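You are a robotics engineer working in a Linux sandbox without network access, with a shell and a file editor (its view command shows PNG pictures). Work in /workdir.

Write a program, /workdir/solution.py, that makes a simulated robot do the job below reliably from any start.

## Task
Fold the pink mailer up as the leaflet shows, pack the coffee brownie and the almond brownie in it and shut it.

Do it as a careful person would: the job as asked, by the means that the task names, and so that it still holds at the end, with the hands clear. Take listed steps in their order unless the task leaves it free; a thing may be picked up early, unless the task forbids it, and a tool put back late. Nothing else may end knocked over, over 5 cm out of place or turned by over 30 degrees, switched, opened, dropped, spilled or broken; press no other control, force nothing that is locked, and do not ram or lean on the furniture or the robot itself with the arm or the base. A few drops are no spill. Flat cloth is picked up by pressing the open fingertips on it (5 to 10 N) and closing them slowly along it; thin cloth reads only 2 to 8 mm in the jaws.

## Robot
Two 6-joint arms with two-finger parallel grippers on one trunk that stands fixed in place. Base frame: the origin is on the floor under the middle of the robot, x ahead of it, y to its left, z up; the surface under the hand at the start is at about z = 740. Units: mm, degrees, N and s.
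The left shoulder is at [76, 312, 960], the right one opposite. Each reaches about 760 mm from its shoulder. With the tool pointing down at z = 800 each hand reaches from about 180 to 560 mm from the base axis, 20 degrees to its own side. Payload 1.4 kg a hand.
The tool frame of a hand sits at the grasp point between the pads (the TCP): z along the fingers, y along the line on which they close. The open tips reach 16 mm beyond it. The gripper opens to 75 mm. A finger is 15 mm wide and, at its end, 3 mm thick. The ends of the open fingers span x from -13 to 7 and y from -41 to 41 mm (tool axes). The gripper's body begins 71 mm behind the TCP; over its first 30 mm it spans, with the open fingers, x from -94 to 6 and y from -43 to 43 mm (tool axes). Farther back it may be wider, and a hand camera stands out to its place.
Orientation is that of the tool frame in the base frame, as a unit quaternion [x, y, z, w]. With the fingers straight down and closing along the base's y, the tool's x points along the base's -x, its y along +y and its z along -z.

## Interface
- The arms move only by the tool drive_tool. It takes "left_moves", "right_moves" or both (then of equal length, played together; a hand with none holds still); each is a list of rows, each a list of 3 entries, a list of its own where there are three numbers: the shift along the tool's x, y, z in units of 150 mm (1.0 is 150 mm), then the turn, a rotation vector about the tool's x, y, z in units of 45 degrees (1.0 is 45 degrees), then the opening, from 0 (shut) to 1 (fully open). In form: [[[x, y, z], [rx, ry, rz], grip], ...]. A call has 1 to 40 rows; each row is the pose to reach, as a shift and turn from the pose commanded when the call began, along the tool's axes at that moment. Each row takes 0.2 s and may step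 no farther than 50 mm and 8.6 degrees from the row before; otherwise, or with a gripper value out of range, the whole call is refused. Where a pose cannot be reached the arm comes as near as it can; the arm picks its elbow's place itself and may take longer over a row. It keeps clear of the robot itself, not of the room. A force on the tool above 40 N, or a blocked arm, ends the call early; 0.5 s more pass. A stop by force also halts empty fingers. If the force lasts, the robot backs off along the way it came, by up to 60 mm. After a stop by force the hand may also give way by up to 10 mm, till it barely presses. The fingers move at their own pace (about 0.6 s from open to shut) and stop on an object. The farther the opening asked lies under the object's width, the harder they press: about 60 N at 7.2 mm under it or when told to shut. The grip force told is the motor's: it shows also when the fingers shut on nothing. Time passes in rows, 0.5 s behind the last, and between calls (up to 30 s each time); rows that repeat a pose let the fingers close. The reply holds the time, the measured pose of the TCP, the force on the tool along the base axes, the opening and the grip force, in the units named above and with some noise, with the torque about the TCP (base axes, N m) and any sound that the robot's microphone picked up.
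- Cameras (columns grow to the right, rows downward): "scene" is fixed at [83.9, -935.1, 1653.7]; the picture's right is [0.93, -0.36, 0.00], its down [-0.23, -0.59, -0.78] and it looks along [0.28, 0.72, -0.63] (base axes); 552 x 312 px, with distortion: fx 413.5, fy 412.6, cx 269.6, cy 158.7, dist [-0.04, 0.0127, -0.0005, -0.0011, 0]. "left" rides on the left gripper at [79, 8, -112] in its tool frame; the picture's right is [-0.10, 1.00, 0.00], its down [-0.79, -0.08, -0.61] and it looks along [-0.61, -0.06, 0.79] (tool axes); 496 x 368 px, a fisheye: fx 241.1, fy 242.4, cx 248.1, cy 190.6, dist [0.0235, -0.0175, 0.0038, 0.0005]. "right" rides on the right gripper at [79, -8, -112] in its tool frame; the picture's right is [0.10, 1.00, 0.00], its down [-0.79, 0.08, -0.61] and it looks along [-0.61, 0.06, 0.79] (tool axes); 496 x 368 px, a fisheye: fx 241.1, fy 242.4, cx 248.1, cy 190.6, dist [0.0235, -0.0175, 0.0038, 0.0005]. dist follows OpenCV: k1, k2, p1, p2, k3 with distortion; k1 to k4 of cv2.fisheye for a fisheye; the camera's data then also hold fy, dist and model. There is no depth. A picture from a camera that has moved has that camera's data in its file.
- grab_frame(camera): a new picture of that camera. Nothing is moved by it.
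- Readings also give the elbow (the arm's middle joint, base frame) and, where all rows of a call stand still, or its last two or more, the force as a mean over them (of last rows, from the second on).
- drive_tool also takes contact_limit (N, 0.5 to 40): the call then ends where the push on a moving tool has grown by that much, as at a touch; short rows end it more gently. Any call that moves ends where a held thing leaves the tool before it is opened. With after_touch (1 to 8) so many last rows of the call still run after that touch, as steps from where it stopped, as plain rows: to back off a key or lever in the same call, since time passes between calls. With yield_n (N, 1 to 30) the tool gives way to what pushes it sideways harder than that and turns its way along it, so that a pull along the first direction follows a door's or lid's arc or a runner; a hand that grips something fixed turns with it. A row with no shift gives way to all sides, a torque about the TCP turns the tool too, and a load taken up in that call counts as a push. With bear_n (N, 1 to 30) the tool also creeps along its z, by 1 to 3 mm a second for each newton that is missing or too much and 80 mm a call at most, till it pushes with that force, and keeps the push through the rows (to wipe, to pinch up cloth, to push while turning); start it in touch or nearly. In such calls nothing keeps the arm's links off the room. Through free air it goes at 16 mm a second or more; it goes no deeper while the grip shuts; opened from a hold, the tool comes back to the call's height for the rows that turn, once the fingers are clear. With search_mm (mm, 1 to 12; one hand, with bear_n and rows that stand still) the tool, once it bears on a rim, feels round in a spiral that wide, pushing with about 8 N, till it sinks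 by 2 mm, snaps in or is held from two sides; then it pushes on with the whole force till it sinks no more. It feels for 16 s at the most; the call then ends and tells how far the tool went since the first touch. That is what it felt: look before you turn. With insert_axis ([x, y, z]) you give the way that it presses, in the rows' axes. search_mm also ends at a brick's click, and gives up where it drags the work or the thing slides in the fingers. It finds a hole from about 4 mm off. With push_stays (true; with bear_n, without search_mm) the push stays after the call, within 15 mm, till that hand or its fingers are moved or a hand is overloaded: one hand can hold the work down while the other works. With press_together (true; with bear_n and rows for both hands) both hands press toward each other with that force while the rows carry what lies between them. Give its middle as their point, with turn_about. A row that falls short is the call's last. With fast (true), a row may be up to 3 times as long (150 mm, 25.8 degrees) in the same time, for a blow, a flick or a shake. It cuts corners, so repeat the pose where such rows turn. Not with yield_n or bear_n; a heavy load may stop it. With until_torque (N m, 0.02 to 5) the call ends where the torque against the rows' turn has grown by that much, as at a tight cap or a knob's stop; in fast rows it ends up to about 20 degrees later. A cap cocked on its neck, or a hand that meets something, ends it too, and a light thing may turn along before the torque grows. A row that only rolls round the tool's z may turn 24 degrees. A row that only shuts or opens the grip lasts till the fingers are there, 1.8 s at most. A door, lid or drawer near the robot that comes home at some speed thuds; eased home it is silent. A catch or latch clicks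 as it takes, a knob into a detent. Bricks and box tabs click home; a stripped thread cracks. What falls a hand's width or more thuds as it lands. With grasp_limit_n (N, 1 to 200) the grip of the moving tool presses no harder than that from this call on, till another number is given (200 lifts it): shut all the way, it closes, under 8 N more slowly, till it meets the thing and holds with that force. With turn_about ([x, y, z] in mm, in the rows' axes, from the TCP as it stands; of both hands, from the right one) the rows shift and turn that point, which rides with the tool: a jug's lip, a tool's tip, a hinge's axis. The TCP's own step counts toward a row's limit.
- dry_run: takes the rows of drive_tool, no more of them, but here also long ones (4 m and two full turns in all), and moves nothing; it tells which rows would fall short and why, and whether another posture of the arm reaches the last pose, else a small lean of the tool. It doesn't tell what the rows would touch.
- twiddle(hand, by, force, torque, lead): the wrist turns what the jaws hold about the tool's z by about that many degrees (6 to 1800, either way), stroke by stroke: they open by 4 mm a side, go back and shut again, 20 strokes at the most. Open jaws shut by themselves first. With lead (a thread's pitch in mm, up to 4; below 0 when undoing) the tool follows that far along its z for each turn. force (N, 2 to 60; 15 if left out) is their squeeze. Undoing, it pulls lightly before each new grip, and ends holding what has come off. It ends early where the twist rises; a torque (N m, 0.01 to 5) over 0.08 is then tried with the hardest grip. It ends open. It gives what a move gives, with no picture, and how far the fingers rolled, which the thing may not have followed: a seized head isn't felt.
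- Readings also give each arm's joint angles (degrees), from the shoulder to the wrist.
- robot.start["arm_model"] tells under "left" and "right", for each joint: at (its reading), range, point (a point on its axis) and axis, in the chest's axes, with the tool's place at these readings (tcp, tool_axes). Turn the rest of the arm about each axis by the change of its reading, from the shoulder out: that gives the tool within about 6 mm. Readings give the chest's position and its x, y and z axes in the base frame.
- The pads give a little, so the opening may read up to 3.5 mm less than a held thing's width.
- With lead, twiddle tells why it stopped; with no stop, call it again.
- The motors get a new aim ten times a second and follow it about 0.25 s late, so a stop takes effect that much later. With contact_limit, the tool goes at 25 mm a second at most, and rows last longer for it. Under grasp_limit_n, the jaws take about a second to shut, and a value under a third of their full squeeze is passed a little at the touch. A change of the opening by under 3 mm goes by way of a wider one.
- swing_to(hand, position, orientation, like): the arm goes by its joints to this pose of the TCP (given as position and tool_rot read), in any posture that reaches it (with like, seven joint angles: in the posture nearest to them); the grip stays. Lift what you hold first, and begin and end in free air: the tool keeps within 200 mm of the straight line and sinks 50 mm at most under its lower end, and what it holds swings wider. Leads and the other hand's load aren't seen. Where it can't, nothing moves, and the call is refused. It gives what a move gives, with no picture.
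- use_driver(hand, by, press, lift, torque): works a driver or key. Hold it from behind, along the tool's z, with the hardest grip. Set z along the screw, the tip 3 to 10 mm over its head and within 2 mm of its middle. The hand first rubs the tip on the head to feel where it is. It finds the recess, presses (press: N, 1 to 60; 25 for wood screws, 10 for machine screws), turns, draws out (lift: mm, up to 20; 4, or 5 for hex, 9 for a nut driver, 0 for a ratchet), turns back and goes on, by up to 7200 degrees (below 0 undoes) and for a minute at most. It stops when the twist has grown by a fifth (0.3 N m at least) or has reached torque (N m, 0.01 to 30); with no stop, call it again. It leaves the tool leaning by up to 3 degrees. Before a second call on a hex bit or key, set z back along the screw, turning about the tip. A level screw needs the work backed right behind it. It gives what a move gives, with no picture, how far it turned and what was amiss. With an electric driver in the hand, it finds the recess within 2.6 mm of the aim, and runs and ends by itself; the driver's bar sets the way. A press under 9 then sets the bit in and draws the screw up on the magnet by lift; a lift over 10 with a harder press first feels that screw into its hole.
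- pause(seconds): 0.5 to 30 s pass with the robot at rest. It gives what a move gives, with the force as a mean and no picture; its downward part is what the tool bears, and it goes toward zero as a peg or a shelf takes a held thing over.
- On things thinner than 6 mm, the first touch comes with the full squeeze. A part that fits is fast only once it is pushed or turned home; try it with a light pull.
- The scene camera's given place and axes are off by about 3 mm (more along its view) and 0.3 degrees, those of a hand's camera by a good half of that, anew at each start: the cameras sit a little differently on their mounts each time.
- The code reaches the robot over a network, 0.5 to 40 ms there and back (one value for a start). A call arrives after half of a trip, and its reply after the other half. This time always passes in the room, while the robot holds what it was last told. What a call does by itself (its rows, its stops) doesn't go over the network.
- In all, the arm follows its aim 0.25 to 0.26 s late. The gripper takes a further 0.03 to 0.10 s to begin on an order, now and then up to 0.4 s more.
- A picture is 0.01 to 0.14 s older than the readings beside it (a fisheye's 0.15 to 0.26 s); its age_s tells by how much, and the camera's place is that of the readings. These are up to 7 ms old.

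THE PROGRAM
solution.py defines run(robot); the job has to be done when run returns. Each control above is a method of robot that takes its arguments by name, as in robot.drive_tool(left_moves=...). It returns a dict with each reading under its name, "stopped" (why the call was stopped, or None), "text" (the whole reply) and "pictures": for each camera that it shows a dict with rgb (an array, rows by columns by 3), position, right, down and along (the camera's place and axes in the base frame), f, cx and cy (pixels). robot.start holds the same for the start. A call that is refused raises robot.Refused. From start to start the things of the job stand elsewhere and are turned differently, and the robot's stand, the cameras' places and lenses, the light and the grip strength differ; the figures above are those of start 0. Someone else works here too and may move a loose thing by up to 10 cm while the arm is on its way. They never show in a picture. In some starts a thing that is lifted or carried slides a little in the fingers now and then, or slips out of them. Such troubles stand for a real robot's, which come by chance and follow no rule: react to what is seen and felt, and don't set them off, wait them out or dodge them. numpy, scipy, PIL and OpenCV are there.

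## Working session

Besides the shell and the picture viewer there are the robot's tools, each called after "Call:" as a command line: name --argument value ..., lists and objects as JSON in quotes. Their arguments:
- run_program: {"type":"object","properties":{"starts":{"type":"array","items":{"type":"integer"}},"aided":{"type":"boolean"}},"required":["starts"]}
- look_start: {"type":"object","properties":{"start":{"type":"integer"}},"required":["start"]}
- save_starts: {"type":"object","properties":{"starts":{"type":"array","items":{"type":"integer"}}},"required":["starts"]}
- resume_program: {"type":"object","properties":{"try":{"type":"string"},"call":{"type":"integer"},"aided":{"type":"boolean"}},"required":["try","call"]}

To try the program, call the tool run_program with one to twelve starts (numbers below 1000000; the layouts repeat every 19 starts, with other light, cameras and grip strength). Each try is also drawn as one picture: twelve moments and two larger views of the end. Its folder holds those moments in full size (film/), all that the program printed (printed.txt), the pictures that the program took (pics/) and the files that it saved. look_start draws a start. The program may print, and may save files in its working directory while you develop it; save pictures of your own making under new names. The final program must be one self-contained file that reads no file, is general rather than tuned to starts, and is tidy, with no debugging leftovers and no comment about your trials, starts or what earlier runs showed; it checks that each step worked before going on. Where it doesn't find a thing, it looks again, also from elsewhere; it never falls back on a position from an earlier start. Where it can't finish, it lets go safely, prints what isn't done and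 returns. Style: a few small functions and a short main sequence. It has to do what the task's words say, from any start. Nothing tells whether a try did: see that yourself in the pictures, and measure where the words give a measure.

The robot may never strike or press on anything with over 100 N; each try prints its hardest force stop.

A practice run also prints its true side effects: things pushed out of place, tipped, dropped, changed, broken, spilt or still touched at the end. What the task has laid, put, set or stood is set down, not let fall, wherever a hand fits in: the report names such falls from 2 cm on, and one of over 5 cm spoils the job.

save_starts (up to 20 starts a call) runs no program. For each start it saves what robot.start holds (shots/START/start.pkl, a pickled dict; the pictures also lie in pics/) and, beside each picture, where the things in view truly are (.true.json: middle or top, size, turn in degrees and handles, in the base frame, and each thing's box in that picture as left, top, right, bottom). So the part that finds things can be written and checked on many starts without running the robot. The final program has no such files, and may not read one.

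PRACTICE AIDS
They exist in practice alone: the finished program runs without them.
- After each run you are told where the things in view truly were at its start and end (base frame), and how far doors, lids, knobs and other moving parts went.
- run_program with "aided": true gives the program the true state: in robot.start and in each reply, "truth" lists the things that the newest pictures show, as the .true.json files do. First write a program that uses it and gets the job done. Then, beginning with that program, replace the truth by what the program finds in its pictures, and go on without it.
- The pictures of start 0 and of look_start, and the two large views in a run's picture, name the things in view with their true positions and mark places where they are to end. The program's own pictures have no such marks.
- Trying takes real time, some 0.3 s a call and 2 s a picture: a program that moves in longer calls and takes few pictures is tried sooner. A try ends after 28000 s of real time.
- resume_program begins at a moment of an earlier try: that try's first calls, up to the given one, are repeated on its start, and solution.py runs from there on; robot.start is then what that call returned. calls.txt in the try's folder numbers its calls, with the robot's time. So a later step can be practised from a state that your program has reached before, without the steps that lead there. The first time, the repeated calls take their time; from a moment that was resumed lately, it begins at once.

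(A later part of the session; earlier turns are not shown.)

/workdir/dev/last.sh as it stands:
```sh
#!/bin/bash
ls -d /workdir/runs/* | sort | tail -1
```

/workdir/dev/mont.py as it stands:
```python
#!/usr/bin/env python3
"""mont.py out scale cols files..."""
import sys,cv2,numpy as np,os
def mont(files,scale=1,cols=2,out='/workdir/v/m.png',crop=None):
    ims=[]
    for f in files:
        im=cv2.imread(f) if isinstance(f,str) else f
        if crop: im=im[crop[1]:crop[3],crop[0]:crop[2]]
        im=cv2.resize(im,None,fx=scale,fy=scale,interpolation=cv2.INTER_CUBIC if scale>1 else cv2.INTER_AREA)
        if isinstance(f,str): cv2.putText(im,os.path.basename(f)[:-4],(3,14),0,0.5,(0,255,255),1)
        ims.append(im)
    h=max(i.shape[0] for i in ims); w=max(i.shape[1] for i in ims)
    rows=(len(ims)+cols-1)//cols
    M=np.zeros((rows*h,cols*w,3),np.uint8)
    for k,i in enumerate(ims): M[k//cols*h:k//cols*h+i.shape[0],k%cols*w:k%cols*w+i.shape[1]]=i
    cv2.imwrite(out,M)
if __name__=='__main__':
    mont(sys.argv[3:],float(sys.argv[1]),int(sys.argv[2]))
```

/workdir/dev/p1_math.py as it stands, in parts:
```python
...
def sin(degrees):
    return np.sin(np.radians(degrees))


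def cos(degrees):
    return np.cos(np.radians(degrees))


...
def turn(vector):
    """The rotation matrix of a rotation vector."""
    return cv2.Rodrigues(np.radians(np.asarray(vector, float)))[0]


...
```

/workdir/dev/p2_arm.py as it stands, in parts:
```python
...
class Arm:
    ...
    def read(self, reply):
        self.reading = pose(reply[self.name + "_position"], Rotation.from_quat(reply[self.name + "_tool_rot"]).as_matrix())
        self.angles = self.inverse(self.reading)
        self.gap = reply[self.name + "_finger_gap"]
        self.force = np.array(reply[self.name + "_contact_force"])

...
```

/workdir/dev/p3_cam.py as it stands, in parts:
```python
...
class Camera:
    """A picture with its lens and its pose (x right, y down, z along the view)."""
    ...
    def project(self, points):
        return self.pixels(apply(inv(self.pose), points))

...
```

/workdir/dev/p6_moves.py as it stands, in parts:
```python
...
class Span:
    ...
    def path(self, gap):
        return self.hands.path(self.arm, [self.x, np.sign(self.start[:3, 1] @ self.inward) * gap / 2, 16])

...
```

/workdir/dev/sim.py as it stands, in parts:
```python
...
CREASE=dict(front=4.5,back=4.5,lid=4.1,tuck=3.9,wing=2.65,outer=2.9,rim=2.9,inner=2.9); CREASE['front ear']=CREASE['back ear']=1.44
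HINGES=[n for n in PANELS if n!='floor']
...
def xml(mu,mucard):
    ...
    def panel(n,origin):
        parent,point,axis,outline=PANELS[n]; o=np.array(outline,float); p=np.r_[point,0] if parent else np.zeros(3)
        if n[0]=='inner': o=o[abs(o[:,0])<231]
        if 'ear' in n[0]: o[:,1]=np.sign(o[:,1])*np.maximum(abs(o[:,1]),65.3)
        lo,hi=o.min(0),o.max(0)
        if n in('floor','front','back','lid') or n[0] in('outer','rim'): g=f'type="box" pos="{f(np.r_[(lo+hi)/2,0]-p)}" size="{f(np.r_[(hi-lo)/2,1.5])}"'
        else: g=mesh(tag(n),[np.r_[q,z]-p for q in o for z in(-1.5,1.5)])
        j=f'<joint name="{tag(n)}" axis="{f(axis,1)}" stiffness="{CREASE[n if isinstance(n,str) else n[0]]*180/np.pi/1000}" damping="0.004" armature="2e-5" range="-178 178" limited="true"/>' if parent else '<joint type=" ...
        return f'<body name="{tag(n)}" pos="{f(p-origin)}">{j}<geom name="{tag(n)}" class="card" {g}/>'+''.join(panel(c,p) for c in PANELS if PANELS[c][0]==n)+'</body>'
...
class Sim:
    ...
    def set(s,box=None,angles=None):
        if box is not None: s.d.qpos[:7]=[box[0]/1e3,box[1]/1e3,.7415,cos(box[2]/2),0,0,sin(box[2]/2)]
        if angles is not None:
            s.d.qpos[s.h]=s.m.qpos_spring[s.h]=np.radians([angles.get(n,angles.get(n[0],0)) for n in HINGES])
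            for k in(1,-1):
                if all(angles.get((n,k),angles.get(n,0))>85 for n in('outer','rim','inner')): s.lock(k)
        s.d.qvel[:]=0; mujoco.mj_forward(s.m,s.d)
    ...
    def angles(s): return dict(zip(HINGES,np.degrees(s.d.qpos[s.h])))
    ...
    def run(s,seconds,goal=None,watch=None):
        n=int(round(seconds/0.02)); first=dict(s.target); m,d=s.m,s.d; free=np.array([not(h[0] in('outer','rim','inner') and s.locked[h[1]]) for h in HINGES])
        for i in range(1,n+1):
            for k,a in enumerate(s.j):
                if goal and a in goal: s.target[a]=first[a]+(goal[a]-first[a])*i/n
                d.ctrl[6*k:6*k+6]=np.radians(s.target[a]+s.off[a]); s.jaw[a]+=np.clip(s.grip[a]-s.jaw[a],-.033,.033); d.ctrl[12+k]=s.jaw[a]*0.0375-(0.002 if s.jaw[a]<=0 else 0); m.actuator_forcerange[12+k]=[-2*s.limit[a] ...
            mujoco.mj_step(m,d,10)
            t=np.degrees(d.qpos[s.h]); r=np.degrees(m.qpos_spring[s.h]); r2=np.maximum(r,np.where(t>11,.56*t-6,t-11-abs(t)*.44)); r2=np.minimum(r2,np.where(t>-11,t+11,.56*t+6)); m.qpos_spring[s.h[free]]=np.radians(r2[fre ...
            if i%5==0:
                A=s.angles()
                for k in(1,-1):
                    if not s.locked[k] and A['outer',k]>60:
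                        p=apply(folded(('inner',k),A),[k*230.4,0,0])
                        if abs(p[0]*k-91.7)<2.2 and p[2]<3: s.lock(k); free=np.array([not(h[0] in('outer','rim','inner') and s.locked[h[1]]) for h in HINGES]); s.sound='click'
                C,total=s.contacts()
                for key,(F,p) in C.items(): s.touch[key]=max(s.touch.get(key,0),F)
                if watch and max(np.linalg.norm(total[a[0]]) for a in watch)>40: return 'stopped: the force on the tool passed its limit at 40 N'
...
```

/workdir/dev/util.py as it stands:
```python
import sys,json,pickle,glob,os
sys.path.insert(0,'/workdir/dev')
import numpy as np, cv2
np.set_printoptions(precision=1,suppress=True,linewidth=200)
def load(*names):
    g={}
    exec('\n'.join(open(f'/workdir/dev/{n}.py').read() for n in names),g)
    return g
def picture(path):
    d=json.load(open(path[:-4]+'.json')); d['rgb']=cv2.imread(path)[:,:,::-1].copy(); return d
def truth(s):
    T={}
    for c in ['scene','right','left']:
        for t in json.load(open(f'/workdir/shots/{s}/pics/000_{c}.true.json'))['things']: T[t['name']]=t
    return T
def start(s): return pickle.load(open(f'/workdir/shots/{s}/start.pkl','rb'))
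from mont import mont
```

Call:
resume_program --try "020_start17" --call 107 --aided true

```text
start 17: the program ran to its end; ended at 358 s after 64 calls; force stops 0; side effects: none; picture: runs/021_start17/film.png
truly, at the start (base frame, mm): pink mailer middle [384.0, -31.0, 741.0], turned -90.0 degrees; coffee brownie middle [540.0, 257.0, 750.0], turned 69.0 degrees; pink mailer inside top [388.0, -31.0, 743.0], turned -90.0 degrees; almond brownie middle [364.0, -406.0, 750.0], turned -140.0 degrees; pink mailer right front ear middle [293.0, -154.0, 741.0], turned to -0.0 degrees (shut 90.0, open 0.0); pink mailer right outer wall middle [385.0, -161.0, 741.0], turned to 0.0 degrees (shut 90.0, open 0.0); pink mailer right wall top middle [385.0, -196.0, 741.0], turned to 0.0 degrees (shut 90.0, open 0.0); pink mailer right inner wall middle [385.0, -231.0, 741.0], turned to 0.0 degrees (shut 90.0, open 0.0); pink mailer front wall middle [291.0, -32.0, 741.0], turned to 0.0 degrees (shut 90.0, open 0.0); pink mailer right back ear middle [476.0, -153.0, 741.0], turned to 0.0 degrees (shut 90.0, open 0.0); pink mailer back wall middle [477.0, -31.0, 741.0], turned to -0.0 degrees (shut 90.0, open 0.0); pink mailer left front ear middle [291.0, 90.0, 741.0], turned to -0.0 degrees (shut 90.0, open 0.0); pink mailer left outer wall middle [383.0, 99.0, 741.0], turned to 0.0 degrees (shut 90.0, open 0.0); pink mailer right lid wing middle [570.0, -141.0, 741.0], turned to 0.0 degrees (shut 90.0, open 0.0); pink mailer left inner wall middle [382.0, 168.0, 741.0], turned to 0.0 degrees (shut 90.0, open 0.0); pink mailer lid middle [568.0, -30.0, 741.0], turned to -0.0 degrees (shut 90.0, open 0.0)
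truly, at the end (base frame, mm): pink mailer middle [405.0, -14.0, 741.0], turned -90.0 degrees; coffee brownie middle [540.0, 257.0, 750.0], turned 69.0 degrees; pink mailer inside top [409.0, -14.0, 743.0], turned -90.0 degrees; almond brownie middle [364.0, -406.0, 750.0], turned -140.0 degrees; pink mailer right inner wall middle [404.0, -212.0, 751.0], turned to 16.5 degrees (shut 90.0, open 0.0); pink mailer left inner wall middle [405.0, 184.0, 750.0], turned to 15.4 degrees (shut 90.0, open 0.0); pink mailer right wall top middle [404.0, -179.0, 742.0], turned to 0.7 degrees (shut 90.0, open 0.0); pink mailer right lid wing middle [514.0, -125.0, 855.0], turned to 1.3 degrees (shut 90.0, open 0.0); pink mailer left wall top middle [405.0, 151.0, 742.0], turned to 0.7 degrees (shut 90.0, open 0.0); pink mailer right outer wall middle [405.0, -144.0, 742.0], turned to 0.0 degrees (shut 90.0, open 0.0); pink mailer right back ear middle [476.0, -137.0, 770.0], turned to -1.4 degrees (shut 90.0, open 0.0); pink mailer right front ear middle [313.0, -136.0, 742.0], turned to 0.0 degrees (shut 90.0, open 0.0); pink mailer left lid wing middle [515.0, 96.0, 855.0], turned to 0.0 degrees (shut 90.0, open 0.0); pink mailer left outer wall middle [405.0, 116.0, 742.0], turned to 0.1 degrees (shut 90.0, open 0.0); pink mailer left back ear middle [477.0, 108.0, 770.0], turned to -1.4 degrees (shut 90.0, open 0.0); pink mailer left front ear middle [313.0, 108.0, 742.0], turned to 0.2 degrees (shut 90.0, open 0.0)
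truly, parts that move: pink mailer right front ear turns from 90 (shut) to 0 (open) degrees: -0 at the start, -0 to -0 on the way, 0 at the end; pink mailer right outer wall turns from 90 (shut) to 0 (open) degrees: 0 at the start, -0.1 to 0.2 on the way, 0 at the end; pink mailer right wall top turns from 90 (shut) to 0 (open) degrees: 0 at the start, -1.4 to 0.9 on the way, 0.7 at the end; pink mailer right inner wall turns from 90 (shut) to 0 (open) degrees: 0 at the start, 0 to 46.2 on the way, 16.5 at the end; pink mailer front wall turns from 90 (shut) to 0 (open) degrees: 0 at the start, 0 to 0.2 on the way, 0 at the end; pink mailer right back ear turns from 90 (shut) to 0 (open) degrees: 0 at the start, -2.7 to 6.2 on the way, -1.4 at the end; pink mailer back wall turns from 90 (shut) to 0 (open) degrees: -0 at the start, -0 to 137 on the way, 71.7 at the end; pink mailer left front ear turns from 90 (shut) to 0 (open) degrees: -0 at the start, -0 to 0.2 on the way, 0.2 at the end
```

```bash
cd /workdir; cut -c1-250 $(dev/last.sh)/log.txt | sed 's/Liw=1. //; s/Riw=1. //; s/| l tip[^|]*//'
```

```text
  located 401.4 -12.9 -90.4 B=33 Rbe=1 RLw=1 Rwt=1 box[401.0, -13.0, 742.0] -90.0 tilt 0
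#119 back top: B=134 Lid=-22 RLw=1 Rwt=1 box[401.0, -13.0, 741.0] -90.0 tilt 0 | r tip[75.3 27.3 35.3] off[5.5 7.6 0.6] F[-2.4 -7.3 -8.6] g0.0/31N
#121 back top later: B=136 Lid=-25 Rbe=-3 RLw=1 Rwt=1 box[401.0, -13.0, 741.0] -90.0 tilt 0 | r tip[75.3 27.3 35.3] off[5.5 7.6 0.6] F[-2.4 -7.3 -8.6] g0.0/31N
#124 back free: B=76 Lid=-11 Rbe=2 RLw=1 Rwt=1 box[401.0, -13.0, 741.0] -90.0 tilt 0 | r tip[209.5 100.  118.8] off[ 2.8  5.3 11.4] F[-1.6 -1.  -2. ] g0.0/32N
  located 401.2 -12.8 -90.5 B=76 Lid=-11 Rbe=2 RLw=1 Rwt=1 box[401.0, -13.0, 741.0] -90.0 tilt 0
== checkpoint back call 126 t=265.6
#134 pushed 68: B=65 Lbe=-1 Lwt=1 Lid=-11 Rbe=1 RLw=1 Rwt=1 box[401.0, -13.0, 742.0] -90.0 tilt 0 | r tip[58.7 81.7 46.4] off[ 3.8  3.  -0.5] F[-0.4  0.1  0
#136 free: B=64 Lbe=-1 Lwt=1 Lid=-11 Rbe=1 RLw=1 Rwt=1 box[401.0, -13.0, 742.0] -90.0 tilt 0 | r tip[57.9 52.4 45.3] off[ 0.3  0.3 -3.5] F[ 0.6 -1.4  2.3] g
#138 pushed 58: B=57 Lbe=-1 Lwt=1 Lid=-11 Rbe=1 RLw=1 Rwt=1 box[401.0, -13.0, 742.0] -90.0 tilt 0 | r tip[55.9 86.4 41.5] off[ 3.7  1.2 -1.4] F[-0.4  0.3  0
#140 free: B=57 Lbe=-1 Lwt=1 Lid=-11 Rbe=1 RLw=1 Rwt=1 box[401.0, -13.0, 742.0] -90.0 tilt 0 | r tip[58.5 51.7 45.5] off[ 0.9 -0.4 -3.3] F[ 0.4 -1.   1.8] g
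#142 pushed 48: B=47 Lbe=-1 Lwt=1 Lid=-11 Rbe=1 RLw=1 Rwt=1 box[401.0, -13.0, 742.0] -90.0 tilt 0 | r tip[56.9 91.8 35.2] off[ 4.8 -0.5 -2.5] F[-0.5  0.5 -0
#144 later: B=47 Lbe=-1 Lwt=1 Lid=-11 Rbe=1 RLw=1 Rwt=1 box[401.0, -13.0, 742.0] -90.0 tilt 0 | r tip[56.9 91.8 35.2] off[ 4.8 -0.5 -2.5] F[-0.5  0.5 -0.2] 
#146 free: B=56 Lbe=-1 Lwt=1 Lid=-11 Rbe=1 RLw=1 Rwt=1 box[401.0, -13.0, 742.0] -90.0 tilt 0 | r tip[59.3 51.6 45.4] off[ 1.7 -0.5 -3.4] F[ 0.2 -0.9  1.7] g
#148 pushed 38: B=37 Lbe=-1 Lwt=1 Lid=-11 Rbe=1 RLw=1 Rwt=1 box[401.0, -13.0, 742.0] -90.0 tilt 0 | r tip[57.6 94.6 27.3] off[ 5.6 -3.9 -4. ] F[-0.7  1.  -0
#150 free: B=53 Lbe=-1 Lwt=1 Lid=-11 Rbe=1 RLw=1 Rwt=1 box[401.0, -13.0, 742.0] -90.0 tilt 0 | r tip[59.  51.8 45.6] off[ 1.4 -0.3 -3.2] F[ 0.3 -0.9  1.7] g
#152 pushed 26: B=16 Lbe=-1 Lwt=1 Lid=-11 Rbe=1 RLw=1 Rwt=1 box[401.0, -13.0, 742.0] -90.0 tilt 0 | r tip[57.8 97.5 16.5] off[ 5.7 -6.9 -6. ] F[-0.7  1.2 -0
#154 free: B=27 Lbe=-1 Lwt=1 Rbe=1 RLw=1 Rwt=1 box[401.0, -13.0, 742.0] -90.0 tilt 0 | r tip[58.9 51.7 44.8] off[ 1.3 -0.4 -4. ] F[ 0.4 -1.2  2.2] g0.0/32N
  located 401.3 -13.0 -90.4 Lbe=-1 Lwt=1 Rbe=1 RLw=1 Rwt=1 box[401.0, -13.0, 742.0] -90.0 tilt 0
#166 back top: B=137 Lid=-25 Rbe=-3 RLw=1 Rwt=1 box[401.0, -13.0, 741.0] -90.0 tilt 0 | r tip[75.3 24.2 34.8] off[ 5.6  4.4 -0.1] F[-2.6 -6.7 -8.6] g0.0/32N
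  #167 t=351.0 ['the left forearm leant on something, up to 10 N']
  #168 t=353.3 ['the left forearm leant on something, up to 10 N']
#169 back free: B=72 Lwt=1 Lid=-10 Rbe=-1 RLw=1 Rwt=1 box[405.0, -14.0, 741.0] -90.0 tilt 0 | r tip[210.8 101.3 121.1] off[ 4.1  6.  14.2] F[-2.2 -1.  -2.6] g0.0/32N
  located 404.8 -14.2 -90.0 B=72 Lwt=1 Lid=-10 Rbe=-1 RLw=1 Rwt=1 box[405.0, -14.0, 741.0] -90.0 tilt 0
== checkpoint back2 call 171 t=357.8
wall 293 sim 357.8
```

```bash
cd /workdir
python3 - <<'E'
s=open('/workdir/dev/sim.py').read()
s=s.replace('''stiffness="{CREASE[n if isinstance(n,str) else n[0]]*180/np.pi/1000}" damping''','''stiffness="{0.72*CREASE[n if isinstance(n,str) else n[0]]*180/np.pi/1000}" frictionloss="{0.72*CREASE[n if isinstance(n,str) else n[0]]*9/1000}" solreffriction="0.004 1" solimpfriction="0.999 0.9999 0.001" damping''')
s=s.replace("r2=np.maximum(r,np.where(t>11,.56*t-6,t-11-abs(t)*.44)); r2=np.minimum(r2,np.where(t>-11,t+11,.56*t+6))","r2=np.maximum(r,np.where(t>27,.575*(t-27),t-27)); r2=np.minimum(r2,np.where(t>-27,t+27,.575*(t+27)))")
s=s.replace("s.d.qpos[s.h]=s.m.qpos_spring[s.h]=np.radians([angles.get(n,angles.get(n[0],0)) for n in HINGES])","a=np.array([angles.get(n,angles.get(n[0],0)) for n in HINGES],float); s.d.qpos[s.h]=np.radians(a); s.m.qpos_spring[s.h]=np.radians(np.maximum(0,a-8.5+8*np.cos(np.radians(a))*[n=='back' for n in HINGES])*(a>5))")
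open('/workdir/dev/sim.py','w').write(s)
E
python3 - <<'E'
import sys; sys.path.insert(0,'/workdir/dev')
from util import *
ims=[]
for s,c in((9,(0,20,230,220)),(7,(300,60,552,260)),(12,(300,40,552,240))):
    im=cv2.imread(f'/workdir/shots/{s}/pics/000_scene.png')[c[1]:c[3],c[0]:c[2]]; ims.append(im); print(s,c)
mont(ims,2,3)
E
```

```text
9 (0, 20, 230, 220)
7 (300, 60, 552, 260)
12 (300, 40, 552, 240)
```

View /workdir/v/m.png

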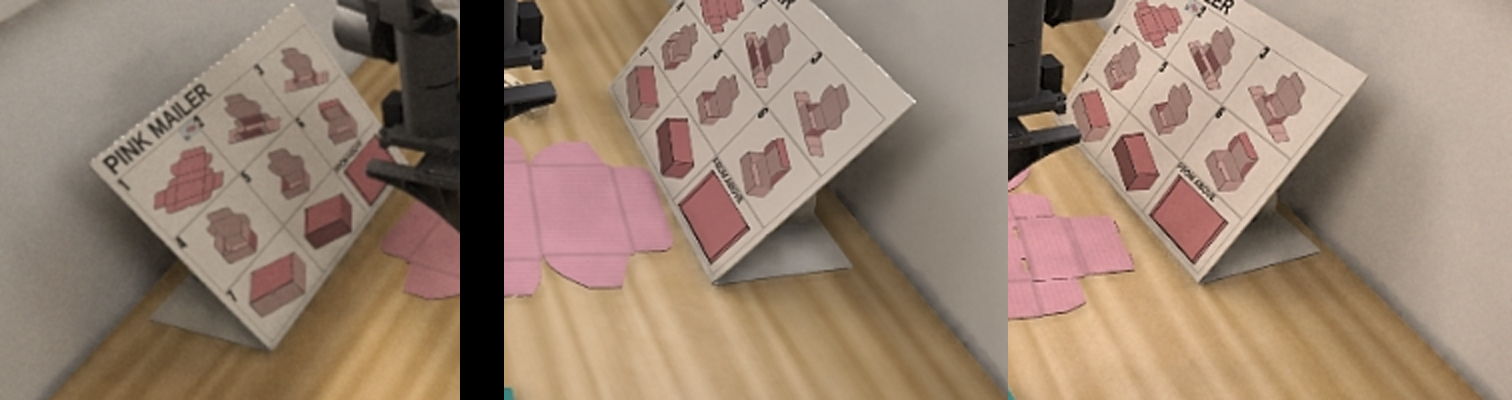

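```bash
cd /workdir && python3 - <<'E'
import sys; sys.path.insert(0,'/workdir/dev')
from util import *
from scipy.optimize import least_squares
G=load('p1_math','p2_arm','p3_cam'); globals().update(G)
def solve(s,pts):
    cam=Camera(picture(f'/workdir/shots/{s}/pics/000_scene.png'))
    def corners(x):
        R=turn(Z*x[2]); o=np.array([x[0],x[1],742]); up=np.array([sin(x[3]),0,cos(x[3])])*x[5]
        return {k:o+R@v for k,v in dict(bl=Y*x[4]/2,br=-Y*x[4]/2,tl=Y*x[4]/2+up,tr=-Y*x[4]/2+up).items()}
    r=least_squares(lambda x:np.concatenate([cam.project(corners(x)[k])-p for k,p in pts.items()]+[[x[2]/30]]),[620,0,0,30,300,250]); print(s,r.x,r.cost)
solve(9,dict(tl=(46,100),tr=(147,22),bl=(136,194)))
solve(7,dict(br=(405,202),tr=(505.5,110),bl=(353,106)))
solve(12,dict(br=(396,181),tr=(480,78),bl=(329,98)))
E
```

```text
9 [595.2  86.9  -2.   29.4 408.8 300.8] 0.0023343439346461352
7 [645.4  15.4  -2.9  28.8 413.2 303.4] 0.0046717508630966945
12 [629.5 -33.2   0.5  27.9 429.9 302.5] 0.00012793245186506404
```

```bash
cd /workdir && cat > dev/pics.py <<'E'
#!/usr/bin/env python3
"""pics.py run scale cols n1 n2 ... [crop=l,t,r,b]: montage of the program's pictures by call number"""
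import sys; sys.path.insert(0,'/workdir/dev')
from util import *
S=pickle.load(open(glob.glob(f'/workdir/runs/{sys.argv[1]}*/shots.pkl')[0],'rb')); crop=None; ims=[]
for a in sys.argv[4:]:
    if a.startswith('crop='): crop=list(map(int,a[5:].split(',')))
for a in sys.argv[4:]:
    if a.isdigit():
        s=min(S,key=lambda s:abs(s['n']-int(a))); im=s['pic']['rgb'][:,:,::-1].copy()
        if crop and s['cam']=='scene': im=im[crop[1]:crop[3],crop[0]:crop[2]].copy()
        cv2.putText(im,str(s['n']),(3,12),0,0.4,(0,255,255),1); ims.append(im)
mont(ims,float(sys.argv[2]),int(sys.argv[3]))
E
python3 dev/pics.py 021 2 2 119 166 crop=130,0,450,260
```

```text
(no output)
```

View /workdir/v/m.png

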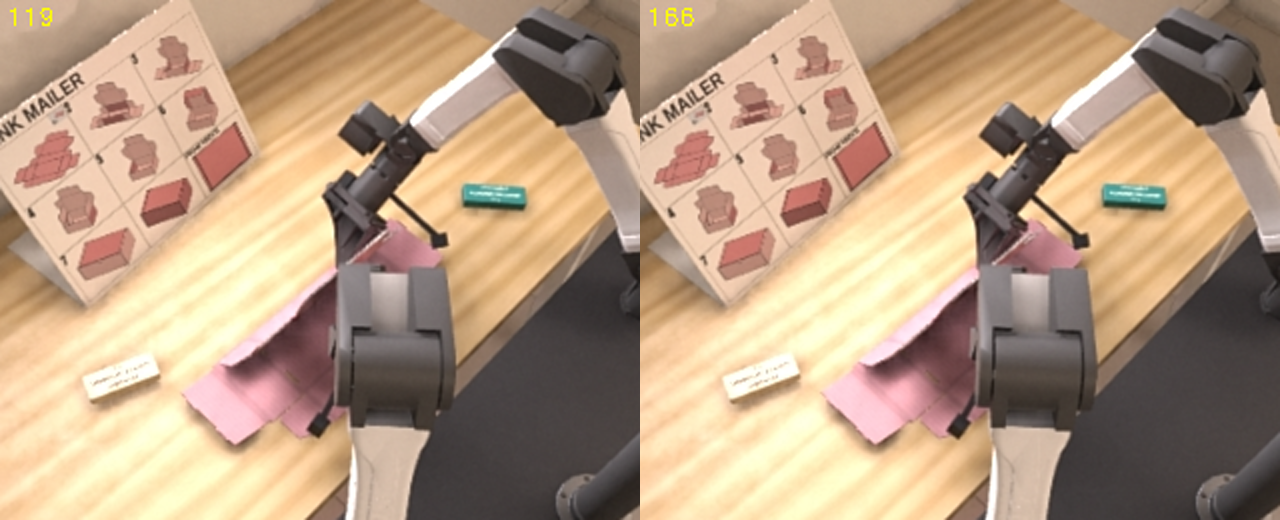

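```bash
cd /workdir && ls -la dev && wc -l dev/*.py
```

```text
total 248
drwxr-xr-x 2 agent agent  4096 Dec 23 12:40 .
drwxr-xr-x 9 agent agent  4096 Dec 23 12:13 ..
-rw-r--r-- 1 agent agent   766 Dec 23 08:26 a_balls.py
-rw-r--r-- 1 agent agent  1593 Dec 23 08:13 a_err.py
-rw-r--r-- 1 agent agent  1952 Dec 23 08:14 a_fric.py
-rw-r--r-- 1 agent agent   915 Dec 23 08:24 a_grip.py
-rw-r--r-- 1 agent agent   633 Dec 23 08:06 a_ident.py
-rw-r--r-- 1 agent agent  3639 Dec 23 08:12 a_outl.py
-rw-r--r-- 1 agent agent  1776 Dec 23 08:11 a_views.py
-rw-r--r-- 1 agent agent  1890 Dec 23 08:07 bot0.py
-rw-r--r-- 1 agent agent  2013 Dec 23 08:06 cam.py
-rw-r--r-- 1 agent agent  1061 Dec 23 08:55 draw.py
-rw-r--r-- 1 agent agent  2828 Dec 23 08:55 dry.py
-rw-r--r-- 1 agent agent  2196 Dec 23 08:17 e1.py
-rw-r--r-- 1 agent agent  1149 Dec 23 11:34 e10.py
-rw-r--r-- 1 agent agent  1382 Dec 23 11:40 e11.py
-rw-r--r-- 1 agent agent  1150 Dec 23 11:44 e12.py
-rw-r--r-- 1 agent agent  1009 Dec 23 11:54 e13.py
-rw-r--r-- 1 agent agent  1016 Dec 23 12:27 e14.py
-rw-r--r-- 1 agent agent  1063 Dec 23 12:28 e15.py
-rw-r--r-- 1 agent agent  2069 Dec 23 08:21 e2.py
-rw-r--r-- 1 agent agent  1748 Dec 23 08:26 e3.py
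-rw-r--r-- 1 agent agent  1404 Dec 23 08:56 e4.py
-rw-r--r-- 1 agent agent  1349 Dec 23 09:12 e5.py
-rw-r--r-- 1 agent agent  2348 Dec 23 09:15 e6.py
-rw-r--r-- 1 agent agent  1801 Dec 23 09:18 e7.py
-rw-r--r-- 1 agent agent  2636 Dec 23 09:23 e8.py
-rw-r--r-- 1 agent agent  2832 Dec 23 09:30 e9.py
-rw-r--r-- 1 agent agent  2080 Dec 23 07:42 e_ident.py
-rw-r--r-- 1 agent agent  1130 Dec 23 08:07 e_views.py
-rw-r--r-- 1 agent agent  2958 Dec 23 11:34 geo.py
-rw-r--r-- 1 agent agent  5823 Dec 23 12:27 harness.py
-rw-r--r-- 1 agent agent  2982 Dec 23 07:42 kin.py
-rwxr-xr-x 1 agent agent    51 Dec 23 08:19 last.sh
-rw-r--r-- 1 agent agent  5054 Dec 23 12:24 loc.py
-rw-r--r-- 1 agent agent   641 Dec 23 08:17 mk.py
-rw-r--r-- 1 agent agent   873 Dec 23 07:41 mont.py
-rw-r--r-- 1 agent agent  2266 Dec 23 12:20 old_p6.txt
-rw-r--r-- 1 agent agent  6167 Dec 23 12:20 old_p7.txt
-rw-r--r-- 1 agent agent  2150 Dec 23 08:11 outl0.py
-rw-r--r-- 1 agent agent  2089 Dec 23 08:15 p1_math.py
-rw-r--r-- 1 agent agent 14571 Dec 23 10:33 p2_arm.py
-rw-r--r-- 1 agent agent  2096 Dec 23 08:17 p3_cam.py
-rw-r--r-- 1 agent agent  3325 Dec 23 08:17 p4_model.py
-rw-r--r-- 1 agent agent  2699 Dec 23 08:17 p5_see.py
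-rw-r--r-- 1 agent agent  2572 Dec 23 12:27 p6_moves.py
-rw-r--r-- 1 agent agent  8126 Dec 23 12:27 p7_fold.py
-rw-r--r-- 1 agent agent   722 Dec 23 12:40 pics.py
-rw-r--r-- 1 agent agent   603 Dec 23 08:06 rect0.py
-rw-r--r-- 1 agent agent 16082 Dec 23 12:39 sim.py
-rw-r--r-- 1 agent agent   521 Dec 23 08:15 t_arm.py
-rw-r--r-- 1 agent agent   657 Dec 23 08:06 util.py
    13 dev/a_balls.py
    24 dev/a_err.py
    34 dev/a_fric.py
    13 dev/a_grip.py
    11 dev/a_ident.py
    45 dev/a_outl.py
    26 dev/a_views.py
    26 dev/bot0.py
    38 dev/cam.py
    17 dev/draw.py
    42 dev/dry.py
    28 dev/e1.py
    19 dev/e10.py
    21 dev/e11.py
    18 dev/e12.py
    25 dev/e13.py
    21 dev/e14.py
    19 dev/e15.py
    27 dev/e2.py
    23 dev/e3.py
    21 dev/e4.py
    22 dev/e5.py
    30 dev/e6.py
    25 dev/e7.py
    37 dev/e8.py
    40 dev/e9.py
    39 dev/e_ident.py
    18 dev/e_views.py
    52 dev/geo.py
    82 dev/harness.py
    93 dev/kin.py
    73 dev/loc.py
     8 dev/mk.py
    18 dev/mont.py
    33 dev/outl0.py
    92 dev/p1_math.py
   303 dev/p2_arm.py
    42 dev/p3_cam.py
    70 dev/p4_model.py
    52 dev/p5_see.py
    52 dev/p6_moves.py
   175 dev/p7_fold.py
    13 dev/pics.py
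    11 dev/rect0.py
   166 dev/sim.py
    11 dev/t_arm.py
    17 dev/util.py
  2085 total
```

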